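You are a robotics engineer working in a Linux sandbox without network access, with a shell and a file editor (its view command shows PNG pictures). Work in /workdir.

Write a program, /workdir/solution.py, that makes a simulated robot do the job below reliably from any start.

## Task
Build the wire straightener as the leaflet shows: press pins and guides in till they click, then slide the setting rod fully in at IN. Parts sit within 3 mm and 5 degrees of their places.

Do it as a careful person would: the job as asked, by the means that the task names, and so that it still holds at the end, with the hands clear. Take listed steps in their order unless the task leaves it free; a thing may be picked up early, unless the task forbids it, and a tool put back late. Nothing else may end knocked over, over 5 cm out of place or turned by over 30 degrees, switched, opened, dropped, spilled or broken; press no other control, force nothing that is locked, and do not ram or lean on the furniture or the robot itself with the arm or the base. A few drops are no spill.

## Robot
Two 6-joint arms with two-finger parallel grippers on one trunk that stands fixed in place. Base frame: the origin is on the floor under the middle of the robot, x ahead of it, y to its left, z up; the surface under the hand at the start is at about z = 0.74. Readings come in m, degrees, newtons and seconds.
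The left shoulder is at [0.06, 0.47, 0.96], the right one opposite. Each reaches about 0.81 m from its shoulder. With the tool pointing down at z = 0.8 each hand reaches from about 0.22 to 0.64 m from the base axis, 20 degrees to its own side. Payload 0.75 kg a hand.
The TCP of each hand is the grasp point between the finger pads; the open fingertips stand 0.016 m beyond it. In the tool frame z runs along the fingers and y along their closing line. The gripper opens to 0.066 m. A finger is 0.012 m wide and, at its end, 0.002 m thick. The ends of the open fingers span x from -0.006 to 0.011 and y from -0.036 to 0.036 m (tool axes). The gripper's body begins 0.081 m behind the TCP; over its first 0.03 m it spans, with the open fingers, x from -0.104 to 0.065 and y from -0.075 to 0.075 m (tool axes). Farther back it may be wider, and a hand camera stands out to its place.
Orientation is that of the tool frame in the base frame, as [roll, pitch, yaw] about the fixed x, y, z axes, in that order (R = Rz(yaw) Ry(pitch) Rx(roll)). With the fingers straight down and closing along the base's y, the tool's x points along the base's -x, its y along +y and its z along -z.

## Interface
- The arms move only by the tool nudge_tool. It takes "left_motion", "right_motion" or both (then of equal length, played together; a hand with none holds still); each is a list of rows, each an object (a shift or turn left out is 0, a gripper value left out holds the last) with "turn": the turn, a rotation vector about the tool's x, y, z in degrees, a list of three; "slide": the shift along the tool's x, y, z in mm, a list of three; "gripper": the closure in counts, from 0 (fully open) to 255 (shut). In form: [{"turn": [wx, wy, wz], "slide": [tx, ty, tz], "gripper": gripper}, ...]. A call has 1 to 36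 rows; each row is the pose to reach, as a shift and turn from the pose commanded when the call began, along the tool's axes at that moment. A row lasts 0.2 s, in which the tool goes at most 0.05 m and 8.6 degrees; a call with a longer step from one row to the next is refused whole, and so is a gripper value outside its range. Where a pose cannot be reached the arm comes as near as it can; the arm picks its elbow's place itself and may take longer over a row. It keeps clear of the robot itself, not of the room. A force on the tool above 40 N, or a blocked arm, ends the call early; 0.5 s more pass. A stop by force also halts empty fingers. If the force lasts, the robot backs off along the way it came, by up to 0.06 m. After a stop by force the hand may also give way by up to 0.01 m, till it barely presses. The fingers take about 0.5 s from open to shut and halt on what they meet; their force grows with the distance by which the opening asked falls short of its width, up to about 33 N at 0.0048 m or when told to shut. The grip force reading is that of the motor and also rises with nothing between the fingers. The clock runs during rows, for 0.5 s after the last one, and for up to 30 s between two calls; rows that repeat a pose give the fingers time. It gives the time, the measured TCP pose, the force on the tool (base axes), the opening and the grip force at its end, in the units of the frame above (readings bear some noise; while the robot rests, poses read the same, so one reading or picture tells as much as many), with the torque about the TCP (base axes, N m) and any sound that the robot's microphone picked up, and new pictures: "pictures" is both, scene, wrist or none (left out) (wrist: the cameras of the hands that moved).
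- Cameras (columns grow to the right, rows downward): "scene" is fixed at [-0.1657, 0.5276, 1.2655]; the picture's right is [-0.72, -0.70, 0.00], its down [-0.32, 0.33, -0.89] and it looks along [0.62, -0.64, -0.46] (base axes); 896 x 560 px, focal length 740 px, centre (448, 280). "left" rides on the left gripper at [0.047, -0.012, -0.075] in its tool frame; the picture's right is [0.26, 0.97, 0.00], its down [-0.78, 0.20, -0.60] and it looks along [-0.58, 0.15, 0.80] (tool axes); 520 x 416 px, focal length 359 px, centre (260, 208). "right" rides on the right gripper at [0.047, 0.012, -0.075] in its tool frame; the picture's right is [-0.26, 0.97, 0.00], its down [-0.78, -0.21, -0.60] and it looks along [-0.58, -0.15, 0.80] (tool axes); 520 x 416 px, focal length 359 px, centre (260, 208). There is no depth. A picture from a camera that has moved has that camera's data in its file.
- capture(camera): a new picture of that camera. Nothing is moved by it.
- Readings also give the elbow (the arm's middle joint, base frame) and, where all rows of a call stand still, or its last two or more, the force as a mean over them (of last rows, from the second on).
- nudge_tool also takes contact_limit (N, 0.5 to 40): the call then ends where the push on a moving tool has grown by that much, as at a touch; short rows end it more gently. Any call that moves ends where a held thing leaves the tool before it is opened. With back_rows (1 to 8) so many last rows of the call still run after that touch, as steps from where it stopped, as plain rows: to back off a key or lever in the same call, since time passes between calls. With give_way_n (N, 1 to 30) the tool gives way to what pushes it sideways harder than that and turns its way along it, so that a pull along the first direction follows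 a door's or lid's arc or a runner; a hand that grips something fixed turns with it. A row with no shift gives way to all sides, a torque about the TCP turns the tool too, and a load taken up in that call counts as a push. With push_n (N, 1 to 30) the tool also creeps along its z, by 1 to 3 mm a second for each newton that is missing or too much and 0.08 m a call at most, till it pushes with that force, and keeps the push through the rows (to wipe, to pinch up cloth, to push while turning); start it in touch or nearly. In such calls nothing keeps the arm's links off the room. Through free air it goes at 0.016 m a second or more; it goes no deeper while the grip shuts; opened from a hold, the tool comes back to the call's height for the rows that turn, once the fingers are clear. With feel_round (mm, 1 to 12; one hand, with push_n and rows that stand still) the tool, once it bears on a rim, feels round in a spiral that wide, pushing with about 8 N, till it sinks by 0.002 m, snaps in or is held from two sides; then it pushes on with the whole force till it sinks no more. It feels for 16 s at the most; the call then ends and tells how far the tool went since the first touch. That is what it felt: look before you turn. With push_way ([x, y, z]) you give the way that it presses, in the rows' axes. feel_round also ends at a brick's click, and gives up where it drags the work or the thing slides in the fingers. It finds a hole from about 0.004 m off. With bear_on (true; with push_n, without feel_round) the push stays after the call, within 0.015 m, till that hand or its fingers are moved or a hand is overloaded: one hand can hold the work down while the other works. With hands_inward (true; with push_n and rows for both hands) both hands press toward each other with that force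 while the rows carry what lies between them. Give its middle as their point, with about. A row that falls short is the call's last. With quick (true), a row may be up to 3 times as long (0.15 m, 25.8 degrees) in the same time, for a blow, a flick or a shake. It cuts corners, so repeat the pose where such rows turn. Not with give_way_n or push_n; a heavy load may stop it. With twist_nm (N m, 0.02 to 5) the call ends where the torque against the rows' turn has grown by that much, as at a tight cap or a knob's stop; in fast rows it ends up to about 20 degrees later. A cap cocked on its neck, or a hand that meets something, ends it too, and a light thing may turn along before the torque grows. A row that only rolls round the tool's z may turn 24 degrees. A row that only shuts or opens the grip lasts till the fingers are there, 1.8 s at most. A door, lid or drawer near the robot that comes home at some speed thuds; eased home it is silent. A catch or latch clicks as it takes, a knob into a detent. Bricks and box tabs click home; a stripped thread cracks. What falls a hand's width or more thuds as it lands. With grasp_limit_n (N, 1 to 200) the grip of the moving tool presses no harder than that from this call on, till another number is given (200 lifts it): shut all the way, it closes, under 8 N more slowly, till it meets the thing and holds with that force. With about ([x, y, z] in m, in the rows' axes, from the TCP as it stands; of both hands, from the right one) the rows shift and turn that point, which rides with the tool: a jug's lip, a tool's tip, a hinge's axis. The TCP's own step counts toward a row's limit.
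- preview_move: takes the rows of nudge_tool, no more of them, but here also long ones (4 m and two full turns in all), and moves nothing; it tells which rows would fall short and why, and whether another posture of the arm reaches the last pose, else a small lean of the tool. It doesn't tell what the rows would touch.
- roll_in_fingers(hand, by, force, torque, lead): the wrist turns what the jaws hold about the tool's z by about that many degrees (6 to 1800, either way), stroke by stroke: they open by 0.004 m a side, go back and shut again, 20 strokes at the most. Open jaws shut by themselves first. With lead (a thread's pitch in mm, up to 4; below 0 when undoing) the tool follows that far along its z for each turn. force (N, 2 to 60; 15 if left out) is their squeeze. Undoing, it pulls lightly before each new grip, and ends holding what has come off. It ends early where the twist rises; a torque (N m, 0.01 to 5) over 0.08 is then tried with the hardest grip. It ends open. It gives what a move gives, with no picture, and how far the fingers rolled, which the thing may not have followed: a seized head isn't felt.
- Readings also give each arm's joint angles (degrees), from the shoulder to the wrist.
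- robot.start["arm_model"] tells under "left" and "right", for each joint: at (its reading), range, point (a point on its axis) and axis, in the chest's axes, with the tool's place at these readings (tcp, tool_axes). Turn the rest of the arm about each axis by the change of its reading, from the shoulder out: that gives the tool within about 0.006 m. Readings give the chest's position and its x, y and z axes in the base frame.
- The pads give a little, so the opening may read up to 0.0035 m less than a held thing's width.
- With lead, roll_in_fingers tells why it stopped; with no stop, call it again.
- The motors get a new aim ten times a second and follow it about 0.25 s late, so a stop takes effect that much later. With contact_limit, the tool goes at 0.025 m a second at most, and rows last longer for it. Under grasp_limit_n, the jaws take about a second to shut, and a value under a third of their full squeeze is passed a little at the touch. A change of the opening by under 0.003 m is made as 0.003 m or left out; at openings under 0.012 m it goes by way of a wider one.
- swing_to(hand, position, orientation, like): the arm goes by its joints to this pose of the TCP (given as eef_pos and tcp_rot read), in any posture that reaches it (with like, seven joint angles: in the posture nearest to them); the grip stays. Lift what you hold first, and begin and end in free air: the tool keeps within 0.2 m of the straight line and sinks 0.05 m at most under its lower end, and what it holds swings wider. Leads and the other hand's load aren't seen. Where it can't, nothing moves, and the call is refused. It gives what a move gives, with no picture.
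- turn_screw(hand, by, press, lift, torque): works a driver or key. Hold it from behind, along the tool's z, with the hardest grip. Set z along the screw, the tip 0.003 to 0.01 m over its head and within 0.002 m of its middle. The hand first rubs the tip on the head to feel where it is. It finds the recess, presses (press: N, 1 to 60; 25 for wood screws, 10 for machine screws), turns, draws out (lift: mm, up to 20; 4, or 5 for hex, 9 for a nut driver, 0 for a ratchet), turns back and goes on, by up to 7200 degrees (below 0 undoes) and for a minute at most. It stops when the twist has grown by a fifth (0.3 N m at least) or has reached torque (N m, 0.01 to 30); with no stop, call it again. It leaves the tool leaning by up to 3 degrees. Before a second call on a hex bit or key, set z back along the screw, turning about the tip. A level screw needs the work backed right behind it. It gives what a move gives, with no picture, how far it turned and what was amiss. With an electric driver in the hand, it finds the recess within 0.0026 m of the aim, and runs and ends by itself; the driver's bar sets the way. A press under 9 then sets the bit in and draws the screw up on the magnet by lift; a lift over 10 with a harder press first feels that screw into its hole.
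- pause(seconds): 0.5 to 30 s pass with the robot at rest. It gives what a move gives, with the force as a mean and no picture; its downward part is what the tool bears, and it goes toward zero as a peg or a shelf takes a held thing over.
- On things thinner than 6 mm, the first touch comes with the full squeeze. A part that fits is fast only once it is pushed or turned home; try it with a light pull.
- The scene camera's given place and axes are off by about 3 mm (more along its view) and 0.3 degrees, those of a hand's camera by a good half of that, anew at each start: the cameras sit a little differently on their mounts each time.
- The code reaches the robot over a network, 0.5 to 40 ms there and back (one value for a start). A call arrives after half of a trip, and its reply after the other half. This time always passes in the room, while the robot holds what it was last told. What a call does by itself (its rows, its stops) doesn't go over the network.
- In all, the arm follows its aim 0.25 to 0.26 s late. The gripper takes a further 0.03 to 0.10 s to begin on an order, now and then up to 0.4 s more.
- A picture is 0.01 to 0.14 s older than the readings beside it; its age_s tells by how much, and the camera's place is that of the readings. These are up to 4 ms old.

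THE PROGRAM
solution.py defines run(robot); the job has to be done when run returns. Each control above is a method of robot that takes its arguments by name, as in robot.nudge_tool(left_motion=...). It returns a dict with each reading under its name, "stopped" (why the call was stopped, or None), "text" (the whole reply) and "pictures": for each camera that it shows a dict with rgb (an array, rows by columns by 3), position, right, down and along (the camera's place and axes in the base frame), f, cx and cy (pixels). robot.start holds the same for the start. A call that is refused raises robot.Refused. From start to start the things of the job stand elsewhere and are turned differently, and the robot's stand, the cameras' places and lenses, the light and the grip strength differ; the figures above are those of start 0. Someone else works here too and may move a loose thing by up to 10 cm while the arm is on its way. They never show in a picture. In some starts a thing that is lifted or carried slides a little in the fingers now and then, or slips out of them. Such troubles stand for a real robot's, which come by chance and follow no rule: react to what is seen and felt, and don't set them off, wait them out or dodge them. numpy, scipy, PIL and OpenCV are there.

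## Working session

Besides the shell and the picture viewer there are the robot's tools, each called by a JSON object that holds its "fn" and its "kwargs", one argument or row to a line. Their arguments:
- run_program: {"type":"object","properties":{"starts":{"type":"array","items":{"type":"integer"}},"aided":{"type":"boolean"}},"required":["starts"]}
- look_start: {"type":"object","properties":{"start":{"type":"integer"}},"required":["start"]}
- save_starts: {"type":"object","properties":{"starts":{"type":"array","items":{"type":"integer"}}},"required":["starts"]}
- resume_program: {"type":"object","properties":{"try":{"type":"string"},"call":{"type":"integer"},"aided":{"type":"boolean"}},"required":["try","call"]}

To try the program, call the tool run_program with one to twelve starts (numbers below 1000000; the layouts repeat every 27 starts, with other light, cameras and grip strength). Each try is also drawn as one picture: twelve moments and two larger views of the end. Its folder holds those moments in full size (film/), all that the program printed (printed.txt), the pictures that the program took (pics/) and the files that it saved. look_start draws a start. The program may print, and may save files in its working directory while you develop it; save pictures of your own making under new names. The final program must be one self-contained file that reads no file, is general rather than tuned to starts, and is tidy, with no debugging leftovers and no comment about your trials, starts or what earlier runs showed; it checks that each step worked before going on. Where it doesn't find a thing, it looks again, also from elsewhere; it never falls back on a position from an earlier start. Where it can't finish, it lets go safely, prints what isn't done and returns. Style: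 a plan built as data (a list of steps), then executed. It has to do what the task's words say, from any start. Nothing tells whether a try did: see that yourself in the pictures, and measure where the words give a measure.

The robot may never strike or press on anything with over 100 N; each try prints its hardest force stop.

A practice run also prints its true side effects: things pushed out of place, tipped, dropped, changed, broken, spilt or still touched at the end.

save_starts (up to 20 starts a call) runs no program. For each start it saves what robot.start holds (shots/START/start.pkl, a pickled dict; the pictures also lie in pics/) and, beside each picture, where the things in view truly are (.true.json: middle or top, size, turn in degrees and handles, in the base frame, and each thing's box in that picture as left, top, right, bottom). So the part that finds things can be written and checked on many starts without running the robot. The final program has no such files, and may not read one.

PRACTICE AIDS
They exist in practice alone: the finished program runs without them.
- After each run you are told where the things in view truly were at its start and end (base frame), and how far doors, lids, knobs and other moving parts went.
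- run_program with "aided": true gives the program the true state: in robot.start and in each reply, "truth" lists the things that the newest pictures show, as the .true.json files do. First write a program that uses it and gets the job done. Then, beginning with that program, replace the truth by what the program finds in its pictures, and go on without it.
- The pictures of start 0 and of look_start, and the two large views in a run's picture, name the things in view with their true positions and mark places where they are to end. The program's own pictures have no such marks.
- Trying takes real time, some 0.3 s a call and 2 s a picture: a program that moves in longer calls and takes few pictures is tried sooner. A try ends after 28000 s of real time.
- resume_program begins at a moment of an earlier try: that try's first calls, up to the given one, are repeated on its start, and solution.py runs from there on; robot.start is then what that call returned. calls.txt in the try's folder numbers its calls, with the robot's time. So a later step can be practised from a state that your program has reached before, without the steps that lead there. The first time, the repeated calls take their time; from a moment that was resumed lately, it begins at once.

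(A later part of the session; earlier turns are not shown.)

```bash
cd /workdir; cat src/i_grips.py
```

```text
# ------------------------------------------------------------------ seats and grips

@dataclass(eq=False)
class Seat:
    """A place in the bed, which its part enters against the place's z."""
    model: Model
    pose: np.ndarray
    depth: float          # from where the part first meets the seat
    way: tuple            # distances from home at which the hand holds the part; at the first it lets go
    leeway: float         # up to which distance from home a part counts as being there
    under: object = None  # the seat that has to be filled before

    @property
    def clicks(self):
        return self.model in (PIN, GUIDE)

    @property
    def lift(self):
        return 20.0 + self.depth * self.pose[Z, Z]

    def stance(self, pose):
        """A part's distance from home, its miss at the seat's mouth and its tilt, from its pose in the bed."""
        local = invert(self.pose) @ pose
        mouth = self.model.shape.points[:, Z].min() + self.depth
        crossing = place_of(local) + local[:3, Z] * (mouth - local[Z, 3]) / local[Z, Z]
        return local[Z, 3], length(crossing[:2]), angle_between(local[:3, Z], UP)


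BUSHES = [Seat(BUSH, shift(x, y, 6.0), 4.0, (0.0,), 2.2) for x, y in HOLES]
ROLLERS = [Seat(ROLLER, bush.pose @ shift(z=1.5), 16.0, (2.0,), 2.8, bush) for bush in BUSHES]
PINS = [Seat(PIN, roller.under.pose, 30.0, (9.0,), 1.8, roller) for roller in ROLLERS]
GUIDES = [Seat(GUIDE, shift(x, 0.0, 3.0), 10.0, (3.5,), 1.2) for x in SLOTS]
WIRE_PATH = Seat(ROD, shift(-100.0, 0.0, 7.5) @ turn(Y, -90), 178.0, (0.0, 70.0, 140.0, 212.0), 2.0)


@dataclass
class Grips:
    """Poses of the tool in a part's frame, and the turns that leave the part looking the same."""
    poses: np.ndarray
    widths: np.ndarray
    worth: np.ndarray
    seating: np.ndarray   # what a grip is worth for setting the part into the bed
    symmetries: np.ndarray


# Where a part may sit on the pads (tool x and z), and what that is worth.
PAD_PLACES = np.array([(3, 10, 0), (3, 12, -0.6), (3, 13.5, -1.0), (-0.5, 12, -2.5), (6.5, 12, -2.5)])
PAD = np.array([3.0, 0.0, 10.0])
FINGERTIP = lattice((-2.0, 8.5), (-2.0, 2.0), (16.0,))
MAKESHIFT = -1.5   # grips worth less serve only where no better one does
AWKWARD = 2.0      # with no better grip at a seat, the bed is moved
NO = -np.inf
LIFT = 30.0


def pinches(width, frame=np.eye(4), tilts=range(-180, 180, 15), worth=0.0, best=None):
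    """Grips that close along the frame's y; with a best tilt they serve for seating too."""
    tilt, place = combinations(tilts, range(len(PAD_PLACES)))
    x, z, firmness = PAD_PLACES[place].T
    seating = np.full(len(tilt), NO) if best is None else worth + firmness - abs(tilt - best) / 25.0
    return [frame @ turn(Y, 180 - tilt) @ shift(-x, 0.0, -z), np.full(len(tilt), width), worth + firmness, seating]


def from_above(width, lowest, frame=np.eye(4), worth=0.0):
    """Grips for seating, which keep the fingertips at a height in the part's frame."""
    poses, *rest = pinches(width, frame, range(-55, 61, 5), worth, 0.0)
    return [shift(z=lowest - carry(poses, FINGERTIP)[..., Z].min(-1)) @ poses, *rest]


def grips(spin, flips, *families):
    spins, flip = combinations(np.arange(0, 360, spin), flips)
    return Grips(*map(np.concatenate, zip(*families)), turn(X, flip) @ turn(Z, spins))


ACROSS = (-120, -105, -90, -75, 75, 90, 105, 120)
ENDWISE = turn(X, 90)
GRIPS = {
    BUSH: grips(10, (0, 180), from_above(16, -2.5), from_above(16, 2.0, worth=-2),
                pinches(16, tilts=ACROSS), pinches(20, ENDWISE, [0])),
    ROLLER: grips(10, (0, 180), from_above(34, -6.5), pinches(34, tilts=ACROSS),
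                  pinches(34, shift(z=5), range(-45, 46, 15), -2), pinches(15, ENDWISE @ shift(z=9), [0])),
    PIN: grips(10, (0,), from_above(21.6, 10.5), pinches(21.6, shift(z=15), ACROSS),
               pinches(10, shift(z=-3), ACROSS + (-135, 135)), pinches(40, ENDWISE, [0]),
               pinches(10, shift(z=15) @ ENDWISE @ shift(z=11.5), [0], -2)),
    GUIDE: grips(180, (0,), pinches(26.4, ENDWISE), *[
        family for width, frame in ((17.6, turn(Z, 0)), (12, turn(Z, 90))) for family in (
            from_above(width, 1.0, frame), from_above(width, 5.0, frame, -2), pinches(width, frame),
            pinches(width, frame @ shift(z=7), worth=-2), pinches(width, frame @ shift(z=-7), worth=-2))]),
    ROD: grips(10, (0,), pinches(13, shift(z=3), range(-75, -34, 5), best=-65.0),
               pinches(13, tilts=range(-135, 136, 15)))}
SKEWS = shift(*PAD) @ twist(np.pad(lattice((0, -18, 18), [0], (0, -18, 18)), ((0, 0), (3, 0)))) @ shift(*-PAD)


def levelled(model, pose):
    """A round part's pose, spun so that its y is level."""
    if model is GUIDE:
        return pose
    axis = pose[:3, Z]
    return shift(*place_of(pose)) @ turn(Z, heading(axis)) @ turn(Y, angle_between(axis, UP))


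def ease(arm, tools, lift):
    """How easily the arm takes each tool pose and lifts from it; NO where it cannot."""
    worth = np.where(tools[..., Z, Z] < -0.45, 3.0, NO)
    for rise in (0.0, lift):
        open_ = worth > NO
        q = arm.joints_for(moved(tools[open_], rise * UP))
        liking = np.minimum(arm.leeway(q) / 4, 3.0 - abs(q[:, 3]) / 40)   # the forearm's roll is soft
        worth[open_] = np.where(arm.can_take(q, 1.5), np.minimum(worth[open_], liking), NO)
    return worth


@dataclass
class Move:
    """One hand takes a part to a pose."""
    worth: float
    arm: Arm
    thing: Thing
    approach: np.ndarray   # the tool in the part's frame as the fingers shut
    held: np.ndarray       # the part in the tool's frame after that
    width: float
    stop: np.ndarray       # where the part is put down on its way; None if it goes into the bed


# ------------------------------------------------------------------ planning

class Planner:
    """Chooses parts, hands and grips."""

    def __init__(self, arms, scene):
        self.arms, self.scene = arms, scene
        self.least = MAKESHIFT
        self.shunned = []   # arms with tool poses that led to a setback

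    def rate(self, arm, tools, widths, obstacles, lift=LIFT):
        """Ease of each tool pose plus the room that the hand has there; NO where it does not fit."""
        worth = ease(arm, tools, lift)
        widths = np.broadcast_to(widths, worth.shape)
        for width in np.unique(widths):
            for rise, extra, least, weight in ((1.5, 4, 1.5, 0.8), (1.5, 12, NO, 0.4), (15, 4, 1.5, 0.2)):
                chosen = (worth > NO) & (widths == width)
                gaps = arm.gaps(moved(tools[chosen], rise * UP), width + extra, obstacles, 5.0)
                worth[chosen] += np.where(gaps > least, weight * np.clip(gaps, 0, 5), NO)
        for pose in (pose for owner, pose in self.shunned if owner is arm):
            worth -= 4.0 * ((length(place_of(tools) - place_of(pose)) < 25)
                            & ((tools[..., :3, :3] * pose[:3, :3]).sum((-1, -2)) > 2.73))
        return worth

    def along(self, arm, way, local, widths, lift):
        """The worth of tool poses in a part's frame all along a way: its poses, each with the things to ignore."""
        worth = np.full(local.shape[:-2], np.inf)
        widths = np.broadcast_to(widths, worth.shape)
        for pose, *without in way:
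            open_ = worth > NO
            worth[open_] = np.minimum(worth[open_], self.rate(
                arm, pose @ local[open_], widths[open_], self.scene.near(place_of(pose), 200.0, *without), lift))
        return worth

    def options(self, arm, model, way, chosen=True, lift=LIFT, skew=np.eye(4), extra=0.0):
        """Each grip's worth on a part that goes a way, and the tool's pose in the part's frame."""
        table = GRIPS[model]
        local = table.symmetries @ table.poses[:, None] @ skew
        chosen = chosen & (table.worth > self.least)
        worth = np.full(local.shape[:2], NO)
        worth[chosen] = self.along(arm, way, local[chosen], table.widths[chosen, None] + extra, lift)
        return worth.max(1), local[np.arange(len(local)), worth.argmax(1)]

    def picks(self, thing):
        """For each arm, the options on a loose part; a guide also squares itself in fingers that come askew."""
        thing.pose = levelled(thing.model, thing.pose)
        way = [(thing.pose, thing)]
        picks = {arm: self.options(arm, thing.model, way) for arm in self.arms}
        if thing.model is GUIDE and self.least == NO:
            for (arm, (worth, local)), skew in product(picks.items(), SKEWS[1:]):
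                other, askew = self.options(arm, GUIDE, way, skew=skew, extra=4.0)
                better = other - 4.0 > worth
                worth[better], local[better] = other[better] - 4.0, askew[better]
        return picks

    def way_into(self, seat):
        return [(self.scene.bed.pose @ seat.pose @ shift(z=left),) for left in seat.way]

    def seatings(self, seat):
        """For each arm, each grip's worth at a seat."""
        table, way = GRIPS[seat.model], self.way_into(seat)
        blocked = seat.model.shape.gaps(way[0][0] @ shift(z=np.arange(0, max(seat.way[-1], seat.depth) + 8, 8)),
                                        self.scene.solids(*self.scene.work())).min() < (4.0 if seat.model is ROD else 0.5)
        return {arm: table.seating + self.options(arm, seat.model, way, (table.seating > NO) & (not blocked), seat.lift)[0]
                for arm in self.arms}

    def direct(self, thing, picks, seatings, stop=None):
        moves, table = [], GRIPS[thing.model]
        for arm, (worth, local) in picks.items():
            best = np.argmax(worth + seatings[arm])
            moves.append(Move(worth[best] + seatings[arm][best], arm, thing, local[best],
                              invert(table.poses[best]), table.widths[best], stop))
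        return max(moves, key=lambda move: move.worth)

    def delivery(self, arm, part, width, way, lift=LIFT):
        """The best turn of a part in hand, of those that leave it the same, for going a way; None if none does."""
        turns = GRIPS[part.model].symmetries
        worth = self.along(arm, way, turns @ invert(part.pose), width, lift)
        return turns[worth.argmax()] if worth.max() > NO else None

    def free_spots(self, *without):
        """Level places with room around them, and how much."""
        scene = self.scene
        spots = scene.middle + lattice(np.arange(-200, 201, 10), np.arange(-300, 301, 10), [0])
        spots[:, Z] = scene.ground(spots)
        room = np.where(scene.ours(spots, 45.0) & np.isin(spots[:, Z], (BENCH, TRAY_TOP))
                        & (scene.ground(spots[:, None] + square(24, 24)) == spots[:, Z:]).all(1), 60.0, 0.0)
        for solid in scene.solids(*without):
            higher = solid.corners[:, Z].max() > spots[:, Z] + 1
            room[higher] = np.minimum(room[higher], solid.distance(spots[higher] + 10 * UP))
        for socket in carry(scene.trays[1].pose, np.pad(PIN_SOCKETS, ((0, 0), (0, 1)))):
            room[length(spots - socket) < 30] = 0.0
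        chosen = []
        for k in np.argsort(-room)[:np.count_nonzero(room > 26)]:
            if (length(spots[chosen] - spots[k]) > 35).all():
                chosen.append(k)
        return spots[chosen], room[chosen]

    def stops(self, model, spots, *without):
        """For each steady way to lie: that pose, level poses at the spots to carry it, and their spots."""
        for height, tilt, roll, period in model.rests:
            if tilt != 180 and (model is not PIN or tilt):
                spot, yaw = combinations(np.arange(len(spots)), np.arange(0, period, 20))
                places = shift(*spots[spot].T) @ turn(Z, yaw)
                rest = shift(z=height) @ turn(Y, tilt) @ turn(Z, roll)
                fits = model.shape.gaps(moved(places @ rest, 3.0 * UP), self.scene.solids(*without), 2.0) > 1.0
                yield rest, places[fits], spot[fits]

    def prospects(self, model, rest, stops, worths):
        """For each stop, roughly the best that some arm makes of it with the grips it may use."""
        table = GRIPS[model]
        floor = [box((-500, 500), (-500, 500), (-50, 0))]
        best = np.full(len(stops), NO)
        for arm, worth in worths.items():
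            kinds, spins = combinations(np.flatnonzero(worth > NO), np.arange(len(table.symmetries)))
            tools = rest @ table.symmetries[spins] @ table.poses[kinds]
            fine = tools[:, Z, Z] < -0.45
            for width in np.unique(table.widths[kinds]):
                chosen = fine & (table.widths[kinds] == width)
                fine[chosen] = arm.gaps(tools[chosen], width + 8, floor, 1.0) > 0.3
            ranked = np.flatnonzero(fine)[np.argsort(-worth[kinds[fine]])]
            ranked = ranked[::1 + len(ranked) * len(stops) // 30000]
            if ranked.size:
                ways = ease(arm, stops[:, None] @ tools[ranked], LIFT) + worth[kinds[ranked]]
                best = np.maximum(best, ways.max(1))
        return best

    def by_way_of_stop(self, thing, picks, seatings=None):
        """The move to a place on the bench, from where the part can be seated if that is asked for."""
        model, table = thing.model, GRIPS[thing.model]
        spots, room = self.free_spots(thing)
        firsts = {arm: worth + table.worth for arm, (worth, _) in picks.items()}
        stops = []
        for rest, places, spot in self.stops(model, spots, thing):
            worth = self.prospects(model, rest, places, firsts) + room[spot] / 15
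            worth -= length(spots[spot] - thing.place) / 200 + 5.0 * (model in (BUSH, ROLLER)) * (rest[Z, Z] < 0.5)
            if seatings is not None:
                fine = worth > NO
                worth[fine] += self.prospects(model, rest, places[fine], seatings)
            for k in np.unique(spot[worth > NO]):
                best = np.argmax(np.where(spot == k, worth, NO))
                stops.append((worth[best], places[best] @ rest))
        moves = []
        for rough, stop in sorted(stops, key=lambda pair: -pair[0])[:12]:
            there = {arm: self.options(arm, model, [(stop, thing)], (firsts[arm] > NO) | (
                seatings is not None and seatings[arm] > NO)) for arm in self.arms}
            move = self.direct(thing, picks, {arm: table.worth + there[arm][0] for arm in self.arms}, stop)
            onward = 0.0 if seatings is None else self.direct(thing, there, seatings).worth
            move.worth = (move.worth + onward + rough) / 3
            moves += [move] if move.worth > NO else []
            if len(moves) == 3:
                break
        return max(moves, key=lambda move: move.worth, default=None)

    def toward(self, seat):
        """Moves that take a part to a seat: straight there, by one stop, by two."""
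        seatings, table = self.seatings(seat), GRIPS[seat.model]
        if max(worth.max() for worth in seatings.values()) == NO:
            return
        picks = {thing: self.picks(thing) for thing in self.scene.loose if thing.model is seat.model}
        move = max((self.direct(thing, picks[thing], seatings) for thing in picks), key=lambda move: move.worth)
        yield move if move.worth > NO else None
        firsts = {thing: max(worth.max() for worth, _ in picks[thing].values()) for thing in picks}
        things = [thing for thing in sorted(picks, key=firsts.get, reverse=True) if firsts[thing] > NO]
        for thing in things:
            yield self.by_way_of_stop(thing, picks[thing], seatings)
        steep = np.where(table.seating > table.worth - 1.85, table.worth, NO)
        for thing in things if self.least == NO else ():
            yield self.by_way_of_stop(thing, picks[thing], dict.fromkeys(self.arms, steep))

    def plan(self, seat):
        """The next move toward filling a seat, if need be one that takes another part out of the way."""
        wanted = np.array([thing.place for thing in self.scene.loose if thing.model is seat.model])
        if not len(wanted):
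            raise Missing(self.scene.bed.place)
        strays = [thing for thing in self.scene.loose if self.scene.ground(thing.place[None])[0] == BED_TOP]
        for self.least in (MAKESHIFT, NO):
            moves = chain((self.by_way_of_stop(stray, self.picks(stray)) for stray in strays), self.toward(seat))
            move = next(filter(None, moves), None)
            if move:
                return move
        for other in self.scene.loose:
            if other.model not in (seat.model, ROD) and length(wanted - other.place).min() < 70:
                move = self.by_way_of_stop(other, self.picks(other))
                if move:
                    return move
        raise Setback("no grip takes a %s to its seat" % seat.model.name)

    def clearing(self):
        """A move for a part by the bed that no grip could take once the bed has filled up, or None."""
        scene, self.least = self.scene, NO
        for thing in scene.loose:
            if thing.model is not ROD and scene.bed.solids[0].distance(thing.place) < 90:
                picks, fitted = self.picks(thing), scene.fitted
                scene.fitted = {seat: Thing(seat.model, scene.bed.pose @ seat.pose) for seat in BUSHES
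                                + ROLLERS * (thing.model is not BUSH) + PINS * (thing.model in (PIN, GUIDE))}
                hemmed = max(worth.max() for worth, _ in self.picks(thing).values()) == NO
                move = self.by_way_of_stop(thing, picks) if hemmed else None
                scene.fitted = fitted
                if move:
                    return move
        return None

    def any_stop(self, arm, part, width):
        """The nearest pose on the bench in which the hand can leave the part that it holds."""
        spots, _ = self.free_spots()
        as_held = shift(*-place_of(arm.tool() @ part.pose)) @ arm.tool() @ part.pose
        as_held = moved(as_held, -carry(as_held, part.model.shape.points)[:, Z].min() * UP)
        spots = spots[np.argsort(length(spots - arm.point(PAD)))]
        for stops in [places @ rest for rest, places, _ in self.stops(part.model, spots)] + [moved(as_held, spots)]:
            turns = GRIPS[part.model].symmetries
            for stop in stops[(ease(arm, stops[:, None] @ turns @ invert(part.pose), LIFT) > 1.0).any(-1)][:60]:
                if self.delivery(arm, part, width, [(stop,)]) is not None:
                    return stop
        raise Setback("there is no place to put the %s down" % part.model.name)

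    def regrip(self, thing, way):
        """The best grip on a part that stands in the bed, for taking it along a way."""
        table, self.least = GRIPS[thing.model], NO
        picks = {arm: self.options(arm, thing.model, way, table.seating > NO, 20.0) for arm in self.arms}
        return self.direct(thing, picks, dict.fromkeys(self.arms, table.seating))

    def presser(self, thing):
        """The arm, the tool's pose and its point with which the shut fingertips best press on a part."""
        tilt, lean, spin = combinations(np.arange(0, 61, 10), np.arange(0, 360, 20), np.arange(0, 360, 20))
        tools = turn(Z, lean) @ turn(Y, 180 - tilt) @ turn(Z, spin)
        heights = carry(tools, FINGERTIP)[..., Z]
        low = np.exp(heights.min(-1, keepdims=True) - heights)
        tips = low @ FINGERTIP / low.sum(-1, keepdims=True)
        tools = shift(*thing.place + thing.model.shape.points[:, Z].max() * UP) @ tools @ shift(*-tips.T)
        obstacles = self.scene.near(thing.place, 200.0, thing)
        worth = np.array([self.rate(arm, tools, 0.0, obstacles) - tilt / 8
                          - np.nan_to_num(abs(arm.joints_for(tools) - arm.joints).max(-1)) / 100 for arm in self.arms])
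        if worth.max() == NO:
            raise Setback("the %s cannot be pressed" % thing.model.name)
        hand, best = np.unravel_index(worth.argmax(), worth.shape)
        return self.arms[hand], tools[best], tips[best]

    def awkward(self, seat):
        """Whether the bed stands so that a seat is hard to get at."""
        self.least = MAKESHIFT
        return max(worth.max() for worth in self.seatings(seat).values()) < AWKWARD

    def handy_pose(self):
        """A pose for the bed across the robot's front, in the open between the trays."""
        scene = self.scene
        spots = scene.middle + lattice(np.arange(10, 80, 5), np.arange(-30, 31, 5), [12])
        room = np.min([solid.distance(spots) for thing in scene.trays + [scene.stand, scene.leaflet]
                       for solid in thing.solids], 0)
        x, y, _ = spots[np.argmax(np.minimum(room, 104) + 0.05 * room - 0.1 * spots[:, X])]
        return flat_pose(x, y, BED_TOP, 90 if 20 < heading(scene.bed.pose[:3, X]) < 160 else -90)

    def haul(self):
        """A grip on an end pin and the bed's poses for a stretch toward the handy pose; None if there is none."""
        scene, goal = self.scene, self.handy_pose()
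        motion = untwist(invert(scene.bed.pose) @ goal)
        pins = {scene.fitted[seat]: seat for seat in (PINS[0], PINS[-1])}
        ways = {pin: length(place_of(goal @ seat.pose) - pin.place) for pin, seat in pins.items()}
        for pin in sorted(pins, key=ways.get, reverse=True):
            beds = scene.bed.pose @ twist(np.outer(np.linspace(0.2, 1, 5), motion) * min(1.0, 50.0 / ways[pin]))
            move = self.regrip(pin, [(pin.pose, pin), (beds[-1] @ invert(scene.bed.pose) @ pin.pose, *scene.work())])
            if ways[pin] > 12.0 and move.worth > NO:
                return move, beds
        return None
```

```bash
cd /workdir; cat src/m_work.py
```

```text
# ------------------------------------------------------------------ handling parts

STILL, SLID = (1.5, 0.6, 2, 0.6, 0.6, 0.6), (4, 0.8, 4, 1.5, 14, 1.5)   # spreads of a part in the fingers


@dataclass
class Hold:
    """A part in a hand."""
    arm: Arm
    part: Thing         # in the tool's frame
    width: float
    seat: Seat = None   # the seat that it has entered

    @property
    def thing(self):
        return Thing(self.part.model, self.arm.tool() @ self.part.pose)

    @property
    def shape(self):
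        return Shape(carry(self.part.pose, self.part.model.shape.points), self.part.solids)

    def tool_for(self, pose):
        return pose @ invert(self.part.pose)

    def foot(self, pose):
        """The point of the tool frame that is the middle of the part's underside at a pose."""
        heights = carry(pose, self.part.model.shape.points)[:, Z]
        return self.shape.points[heights < heights.min() + 0.5].mean(0)


def squared(approach, held):
    """Where a part ends up in the fingers: as nominal along and about the closing line, else where it lay."""
    offset = untwist(invert(approach) @ invert(held) @ shift(*PAD))
    return shift(offset[0], 0.0, offset[2]) @ turn(Y, offset[4]) @ shift(*-PAD) @ held


class Handler(Explorer):
    """Picks parts up and puts them down."""

    def __init__(self, robot):
        super().__init__(robot)
        self.hold = None
        self.aimed = []   # the arm with the tool pose that it last went for

    @cached_property
    def planner(self):
        return Planner(self.arms, self.scene)

    def obstacles(self, arm):
        return super().obstacles(arm) + (self.hold.thing.solids if self.hold and self.hold.arm is not arm else [])

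    def opening_for(self, arm, tool, width, *without):
        """The opening that leaves as much room outside the fingers as between them and the part."""
        obstacles = self.scene.near(place_of(tool), 150.0, *without)
        extras = np.arange(4.0, 17.0, 2.0)
        gaps = [arm.gaps(moved(tool, 3.0 * UP)[None], width + extra, obstacles)[0] for extra in extras]
        return width + extras[np.argmax(np.minimum(extras / 2, gaps) + 0.01 * extras)]

    def standoff(self, arm, tool):
        """A posture a little way back from a tool pose, from where its camera sees the place."""
        poses = moved(tool @ shift(z=np.array([-40, -32, -25, -10, 0, 0])), np.outer([0, 8, 14, 28, 30, 20], UP))
        q = arm.joints_for(poses)
        room = np.minimum(arm.gaps(poses, arm.opening, self.obstacles(arm)), 6.0)
        return q[np.argmax(np.where(arm.can_take(q), room, NO) - 0.5 * np.arange(len(q)))]

    def refit(self, thing, view):
        """Corrects a loose part's pose from a close picture; strikes it off the map if it is not there."""
        others = self.scene.near(thing.place, 120.0, thing)
        found = fit_part(thing.model, thing.pose, [view], (2, 2, 0.6, 1.5, 1.5, 4), others, draws=400)
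        log('  refit', thing.model.name, place_of(found.pose) - thing.place, '%.2f %d' % (found.support, found.count))  #DBG
        show('refit', [view], thing.model, found.pose, others)  #DBG
        if found.support < thing.model.support - 0.05:
            self.scene.forget(thing)
            raise Missing(thing.place, view)
        before, thing.pose = thing.pose, found.pose
        if angle_between(before[:3, Z], found.pose[:3, Z]) > 25:
            raise Setback("the %s lies otherwise than thought" % thing.model.name)

    def grasp(self, move, locate):
        """Shuts the fingers on a part after a close look at it; gives the hold."""
        arm, thing = move.arm, move.thing
        self.aimed = [(arm, thing.pose @ move.approach)]
        self.park(self.other(arm))
        self.rig.grip(arm, min(OPEN, move.width + 24.0))
        locate(thing, self.view_from(arm, self.standoff(arm, thing.pose @ move.approach)))
        tool = thing.pose @ move.approach
        askew = abs((move.approach @ move.held)[Y, Y]) < 0.99
        opening = self.opening_for(arm, tool, move.width + 4.0 * askew, thing)
        self.rig.grip(arm, opening)
        self.rig.track(arm, tool @ shift(z=np.array([-24.0, -12.0, 0.0])))
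        miss = self.rig.settle(arm, tool, PAD, np.array([1.5, 0.25 * (opening - move.width), 1.5]))
        if length(miss) > 4.5:
            raise Setback("the fingers do not get to the %s" % thing.model.name)
        self.rig.grip(arm, 0.0)
        log('  gripped %.1f of %.1f from %.1f' % (arm.opening, move.width, opening), miss)  #DBG
        if not -3.0 < arm.opening - move.width < 1.0:
            raise Setback("the fingers missed the %s" % thing.model.name)
        return Hold(arm, Thing(thing.model, squared(move.approach @ invert(tool) @ arm.tool(), move.held)), move.width)

    def pick(self, move):
        self.hold = self.grasp(move, self.refit)
        self.scene.forget(move.thing)
        self.lift()

    def lift(self):
        arm = self.hold.arm
        self.gauge([self.look(arm, self.rig.glide(arm, moved(arm.tool(), LIFT * UP), picture=True, rests=1))])

    def gauge(self, views, others=(), spread=STILL):
        """Measures how the part sits in the fingers."""
        hold, tool = self.hold, self.hold.arm.tool()
        if hold.arm.opening < 5.0:
            self.hold = None
            raise Missing(hold.thing.place, views[0])
        still, slid = (fit(hold.part.model, hold.thing.pose, views, spread, others, tool, draws)
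                       for spread, draws in ((spread, 800), (SLID, 1500)))
        found = slid if slid.support > still.support + 0.08 else still
        log('  gauge', untwist(shift(*-PAD) @ invert(tool) @ found.pose @ invert(hold.part.pose) @ shift(*PAD)), '%.2f %.2f %d' % (still.support, slid.support, found.count))  #DBG
        show('gauge', views, hold.part.model, found.pose, others)  #DBG
        if found.support > 0.45:
            hold.part.pose = invert(tool) @ found.pose

    def face(self, way, lift=LIFT):
        """Of the frames that leave the part in hand the same, chooses the best for going a way."""
        hold = self.hold
        turned = self.planner.delivery(hold.arm, hold.part, hold.width, way, lift)
        if turned is None:
            raise Setback("the %s has slid in the fingers" % hold.part.model.name)
        hold.part.pose = hold.part.pose @ invert(turned)
        self.aimed = [(hold.arm, hold.tool_for(way[0][0]))]

    def carry_over(self, pose, height):
        """Takes the part in hand to some height over a pose, and gives a picture from there."""
        hold = self.hold
        return self.view_from(hold.arm, hold.arm.joints_for(moved(hold.tool_for(pose), height * UP)), hold.shape)

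    def put_down(self, stop):
        hold, arm = self.hold, self.hold.arm
        self.face([(stop,)])
        self.gauge([self.carry_over(stop, LIFT)])
        tool, foot = hold.tool_for(stop), hold.foot(stop)
        goal = carry(tool, foot[None])[0]
        self.rig.track(arm, moved(tool, np.outer([14, 3], UP)))
        self.rig.sink(arm, foot, goal[Z] - 2.0)
        thing = Thing(hold.part.model, moved(stop, (arm.point(foot) - goal) * [1, 1, 0]))
        self.refit(thing, self.release(thing))

    def release(self, thing):
        """Leaves the part in hand, puts it on the map as the given thing, and gives a picture of it."""
        hold, self.hold = self.hold, None
        opening = self.opening_for(hold.arm, hold.arm.tool(), hold.width)
        if hold.seat:
            self.scene.fitted[hold.seat] = thing
        else:
            self.scene.loose.append(thing)
        return self.let_go(hold.arm, opening)

    def let_go(self, arm, opening):
        """Opens the fingers, draws them back and up, and gives a picture from there."""
        self.rig.relax(arm)
        self.rig.grip(arm, opening)
        tool = arm.tool()
        self.rig.glide(arm, moved(tool @ shift(z=-8.0), 8.0 * UP), 0.15)
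        back = self.standoff(arm, moved(tool, 10.0 * UP))
        return self.look(arm, self.rig.follow(arm, back[None], pace=0.3, picture=True, rests=1))

    def come_clear(self):
        """Empties the hand and takes it out from among the parts."""
        hold, arm = self.hold, self.rig.working
        if hold and hold.seat:
            self.release(hold.thing)
        elif hold:
            if hold.thing.place[Z] < BENCH + 60.0:
                with suppress(Setback):
                    self.lift()
            if self.hold:
                self.put_down(self.planner.any_stop(hold.arm, hold.part, hold.width))
        elif arm.point(PAD)[Z] < BENCH + 55.0:
            with suppress(Setback):
                self.let_go(arm, min(OPEN, arm.opening + 7.0))


# ------------------------------------------------------------------ fitting parts into the bed

BED_STILL, BED_PUSHED = (1.5, 1.5, 1.0, 0.3, 0.3, 0.5), (6, 6, 1.0, 0.3, 0.3, 3)
IN_SEAT, BY_SEAT = (0.4, 0.4, 1.5, 1.5, 1.5, 1), (3, 3, 4, 6, 6, 6)
GENTLY, FIRMLY = (2, 5, 8), (4, 8, 12, 16, 20, 24, 28, 31)   # newtons
TIP = np.array([[0.0, 0.0, -ROD_TIP]])


class Fitter(Handler):
    """Sets parts into the bed and checks them."""

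    def __init__(self, robot):
        super().__init__(robot)
        self.presses = Counter()   # how often each part has been pressed

    def screens(self, *without):
        """What may hide things in the bed from a camera."""
        return self.scene.near(self.scene.bed.place, 200.0, *without) + (self.hold.thing.solids if self.hold else [])

    def sight_bed(self, view, pushed=False):
        """The bed's pose as a camera sees it."""
        scene, whole, others = self.scene, self.scene.assembly(), self.screens(*self.scene.firm())
        found = fit(whole, scene.bed.pose, [view], BED_STILL, others, draws=400)
        if pushed and found.support < 0.6:
            farther = fit(whole, scene.bed.pose, [view], BED_PUSHED, others, draws=1500)
            found = farther if farther.support > found.support + 0.05 else found
        log('  bed', untwist(invert(scene.bed.pose) @ found.pose), '%.2f %d' % (found.support, found.count))  #DBG
        show('bed', [view], whole, found.pose, others)  #DBG
        if found.support < 0.42:
            raise Setback("the bed is not where it was")
        return found.pose

    def follow_bed(self, view):
        """Like `sight_bed`, and brings the map up to date."""
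        bed = self.sight_bed(view, pushed=True)
        self.scene.move_bed(bed)
        return bed

    def anchored(self, views, bed):
        """Those pictures that show the bed, with their cameras moved so that they show it at a pose."""
        shifted = []
        for view in views:
            with suppress(Setback):
                shifted.append(view.shifted(bed @ invert(self.sight_bed(view))))
        return shifted

    def measure(self, seat, views):
        """Looks in anchored pictures for a seat's part, along its way in."""
        thing, home = self.scene.fitted[seat], self.scene.bed.pose @ seat.pose
        heights = (invert(home) @ thing.pose)[Z, 3] + np.arange(-9.0, 9.1, 3.0)
        found = max((fit_part(seat.model, home @ shift(z=height), views, IN_SEAT, self.screens(thing), home, 60)
                     for height in np.unique(heights.clip(0.0, seat.depth))), key=lambda found: found.merit)
        log('  CHECK', seat.model.name, np.array(seat.stance(invert(self.scene.bed.pose) @ found.pose)), '%.2f %d' % (found.support, found.count), len(views))  #DBG
        show('check', views, seat.model, found.pose, self.screens(thing))  #DBG
        return found

    def judge(self, seat, pose):
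        """Notes from its measured pose whether a part is at home, stands proud in its seat, or lies loose."""
        scene, thing = self.scene, self.scene.fitted[seat]
        height, miss, tilt = seat.stance(invert(scene.bed.pose) @ pose)
        if height > seat.depth + 1.0 or miss > 3.0 or tilt > 14.0:
            scene.forget(thing)
            scene.loose.append(Thing(thing.model, pose))
        else:
            at_home = height < seat.leeway and tilt < 9.0 and (self.presses[thing] or not seat.clicks)
            scene.put(seat, None if at_home else max(height, 0.0))

    def check(self, seat, view):
        """Judges a part that was just left in its seat, from the hand's picture and one from the side."""
        scene, bed = self.scene, self.follow_bed(view)
        views = [view.shifted(scene.bed.pose @ invert(bed))] + self.anchored([self.side_view(view.arm)], scene.bed.pose)
        found = self.measure(seat, views)
        if found.support < 0.5 or seat.stance(invert(scene.bed.pose) @ found.pose)[1] > 2.5:
            raise Missing(place_of(found.pose), view)
        self.judge(seat, found.pose)

    def mouth(self, seat, view, bed):
        """The pose at which a part first meets its seat, going by the part beneath if a picture shows that."""
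        pose = bed @ seat.pose @ shift(z=seat.depth)
        if seat.under:
            nominal, others = bed @ seat.under.pose, self.screens(self.scene.fitted[seat.under])
            lean = 4.0 if seat.under.model is BUSH else 1.0
            found = fit(seat.under.model, nominal, [view], (0.7, 0.7, 0.3, lean, lean, 0), others, draws=200)
            log('    under', untwist(invert(nominal) @ found.pose), '%.2f %d' % (found.support, found.count))  #DBG
            show('under', [view], seat.under.model, found.pose, others)  #DBG
            if found.support > 0.6 and found.count > 20:
                return found.pose @ invert(nominal) @ pose
        return pose

    def sight_entry(self, seat):
        """The tool pose that brings the part in hand to its seat's mouth, from two lines of sight."""
        hold, arm = self.hold, self.hold.arm
        view, side = self.look(arm), self.side_view(arm)
        self.gauge([view])
        bed = self.follow_bed(view)
        sightings = [(view, hold.thing.pose, bed)]
        others = self.scene.near(hold.thing.place, 200.0)
        part = fit(seat.model, hold.thing.pose, [side], (1.5, 1.5, 1.5, 0.8, 0.8, 0.8), others, draws=600)
        log('  side', place_of(part.pose) - hold.thing.place, '%.2f %d' % (part.support, part.count))  #DBG
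        show('side', [side], seat.model, part.pose, others)  #DBG
        if part.support > 0.5 and part.count > 15:
            with suppress(Setback):
                sightings.append((side, part.pose, self.sight_bed(side)))
        sole = shift(z=seat.model.shape.points[:, Z].min())
        ways = [place_of((self.mouth(seat, view, bed) - part) @ sole) for view, part, bed in sightings]
        way = triangulated(np.array(ways), np.array([view.eye - hold.thing.place for view, *_ in sightings]))
        log('  ENTRY', *ways, way)  #DBG
        pose = bed @ seat.pose @ shift(z=seat.depth)
        return hold.tool_for(moved(pose, place_of((hold.thing.pose - pose) @ sole) + way))

    def land(self, seat):
        """Lowers the part in hand onto its seat's mouth; gives the tool pose there, or None if it is off."""
        arm, tool = self.hold.arm, self.sight_entry(seat)
        foot = self.hold.foot(seat.pose)
        self.rig.aim(arm, tool, foot, 0.6)
        self.rig.sink(arm, foot, carry(tool, foot[None])[0, Z] - 2.6)
        way = carry(tool, foot[None])[0] - arm.point(foot)
        log('  LANDED', seat.model.name, -way, 'tilt %.0f' % angle_between(tool[:3, Z], -UP))  #DBG
        if way[Z] < 2.2:
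            tool, foot = self.sight_entry(seat), self.hold.foot(seat.pose)
            way = carry(tool, foot[None])[0] - arm.point(foot)
        return tool if way[Z] > 2.2 or length(way[:2]) < 1.5 else None

    def set_in(self, seat):
        """Lowers the part in hand into its seat, watched by the other hand, and lets go."""
        hold, arm, mouth = self.hold, self.hold.arm, seat.pose @ shift(z=seat.depth)
        self.face(self.planner.way_into(seat), seat.lift)
        view = self.carry_over(self.scene.bed.pose @ mouth, 18.0)
        self.gauge([view])
        bed, clicks = self.follow_bed(view), self.rig.clicks
        tool, last = hold.tool_for(bed @ mouth), hold.tool_for(bed @ seat.pose @ shift(z=seat.way[0]))
        self.post(self.other(arm), carry(bed @ mouth @ shift(z=5.0), seat.model.core[::3]),
                  [*arm.joints_for(np.array([moved(tool, 5.0 * UP), last])), self.standoff(arm, moved(last, 10.0 * UP))])
        for _ in range(5):
            self.rig.hover(arm, tool, hold.foot(mouth))
            self.rig.aim(arm, tool, hold.foot(mouth), 2.0)
            entry = self.land(seat)
            if entry is not None:
                sunk = self.rig.bear_down(arm, entry, hold.foot(mouth), seat.depth - seat.way[0], GENTLY)
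                log('  SUNK %.1f of %.1f' % (sunk, seat.depth - seat.way[0]))  #DBG
                if sunk > min(0.6 * seat.depth, 3.4):
                    hold.seat = seat
                    view = self.release(Thing(seat.model, self.scene.bed.pose @ mouth @ shift(z=-min(sunk, seat.depth))))
                    return self.scene.put(seat, None) if self.rig.clicks > clicks else self.check(seat, view)
                tool = entry
        self.rig.hover(arm, tool, hold.foot(mouth))
        raise Setback("the %s does not go in" % seat.model.name)

    def press(self, seat):
        """Presses a part that stands proud with the shut fingertips."""
        thing, clicks = self.scene.fitted[seat], self.rig.clicks
        arm, tool, tip = self.planner.presser(thing)
        self.aimed, grip = [(arm, tool)], invert(self.scene.bed.pose) @ tool
        self.park(self.other(arm))
        self.rig.grip(arm, 36.0)
        tool = self.follow_bed(self.view_from(arm, self.standoff(arm, tool))) @ grip
        height = seat.stance(invert(self.scene.bed.pose) @ thing.pose)[0]
        self.rig.grip(arm, 0.0)
        self.rig.glide(arm, moved(tool, 16.0 * UP), 0.2)
        self.rig.hover(arm, tool, tip)
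        self.rig.aim(arm, tool, tip, 1.0)
        self.rig.sink(arm, tip, carry(tool, tip[None])[0, Z] - height - 2.0)
        sunk = self.rig.bear_down(arm, tool, tip, height + 8.0, FIRMLY if seat.clicks else GENTLY)
        log('  PRESSED %.1f of %.1f' % (sunk, height), self.rig.clicks - clicks)  #DBG
        self.presses[thing] += 1
        self.rig.relax(arm)
        self.rig.glide(arm, moved(arm.tool(), 25.0 * UP), 0.2)
        if self.rig.clicks == clicks:
            raise Setback("the %s was not heard to go home" % seat.model.name)
        self.scene.put(seat, None)

    def sight_rod(self):
        """Measures the rod in hand, also in a picture from the side; gives the bed's pose."""
        view = self.look(self.hold.arm)
        bed = self.follow_bed(view)
        views = [view] + self.anchored([self.side_view(view.arm)], bed)
        work = [solid.at(bed @ invert(self.scene.bed.pose)) for thing in self.scene.work() for solid in thing.solids]
        self.gauge(views, work, STILL if len(views) == 1 else (1.5, 0.6, 1.5, 0.6, 2, 0.6))
        log('  ROD', np.array(WIRE_PATH.stance(invert(bed) @ self.hold.thing.pose)), 'tip', carry(invert(bed) @ self.hold.thing.pose, TIP)[0] - [-85, 0, 7.5], 'bed', self.scene.bed.place, heading(bed[:3, X]), self.rig.reply[self.hold.arm.hand + '_ft_force'])  #DBG
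        return bed

    def thread(self, seat):
        """Puts the tip of the rod in hand into the first guide, then slides the rod in."""
        hold, arm = self.hold, self.hold.arm

        def tool_at(bed, ahead):
            return hold.tool_for(bed @ seat.pose @ shift(z=seat.depth + np.array(ahead, float)))

        self.face(self.planner.way_into(seat), seat.lift)
        self.gauge([self.carry_over(self.scene.bed.pose @ seat.pose @ shift(z=seat.way[-1]), 15.0)])
        shaft = carry(self.scene.bed.pose @ seat.pose, np.outer([-13, -5, 10, 40], UP))
        self.post(self.other(arm), shaft, arm.joints_for(tool_at(self.scene.bed.pose, [6, 34, -50, -110, -178])))
        for _ in range(4):
            trim = 0.0
            for ahead in (30, 20, 12, 6):
                trim = self.rig.track(arm, tool_at(self.sight_rod(), [ahead]), trim)
            bed = self.sight_rod()
            self.rig.settle(arm, tool_at(bed, 6), carry(hold.part.pose, TIP)[0], 1.2)
            trim = self.rig.track(arm, tool_at(bed, [1, -4, -10]), trim)
            bed = self.sight_rod()
            left, miss, _ = seat.stance(invert(bed) @ hold.thing.pose)
            if left < seat.depth - 6.0 and miss < 2.5:
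                hold.seat = seat
                return self.slide(trim)
            self.rig.track(arm, tool_at(bed, [10, 30]))
        raise Setback("the rod does not go in")

    def slide(self, trim=0.0):
        """Slides the rod in hand home along the wire's path, and lets go."""
        hold, seat = self.hold, self.hold.seat
        before = np.inf
        while True:
            bed = self.sight_rod()
            left = seat.stance(invert(bed) @ hold.thing.pose)[0]
            if left < 0.5 or before - left < 0.5:
                break
            stations = np.linspace(left, max(left - 30.0, 8.0) if left > 12.0 else -2.5, 4)[1:]
            trim = self.rig.track(hold.arm, hold.tool_for(bed @ seat.pose @ shift(z=stations)), trim)
            before = left
        self.check(seat, self.release(Thing(ROD, self.scene.bed.pose @ invert(bed) @ hold.thing.pose)))

    def slide_on(self, seat):
        """Takes the rod again where it sticks out of the bed, and slides it further."""
        thing = self.scene.fitted[seat]
        move = self.planner.regrip(thing, [(thing.pose, thing), (self.scene.bed.pose @ seat.pose, thing)])
        if move.worth == NO:
            raise Setback("the rod cannot be taken again")
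        self.hold = self.grasp(move, self.refit)
        self.hold.seat = seat
        self.scene.forget(thing)
        self.slide()
```

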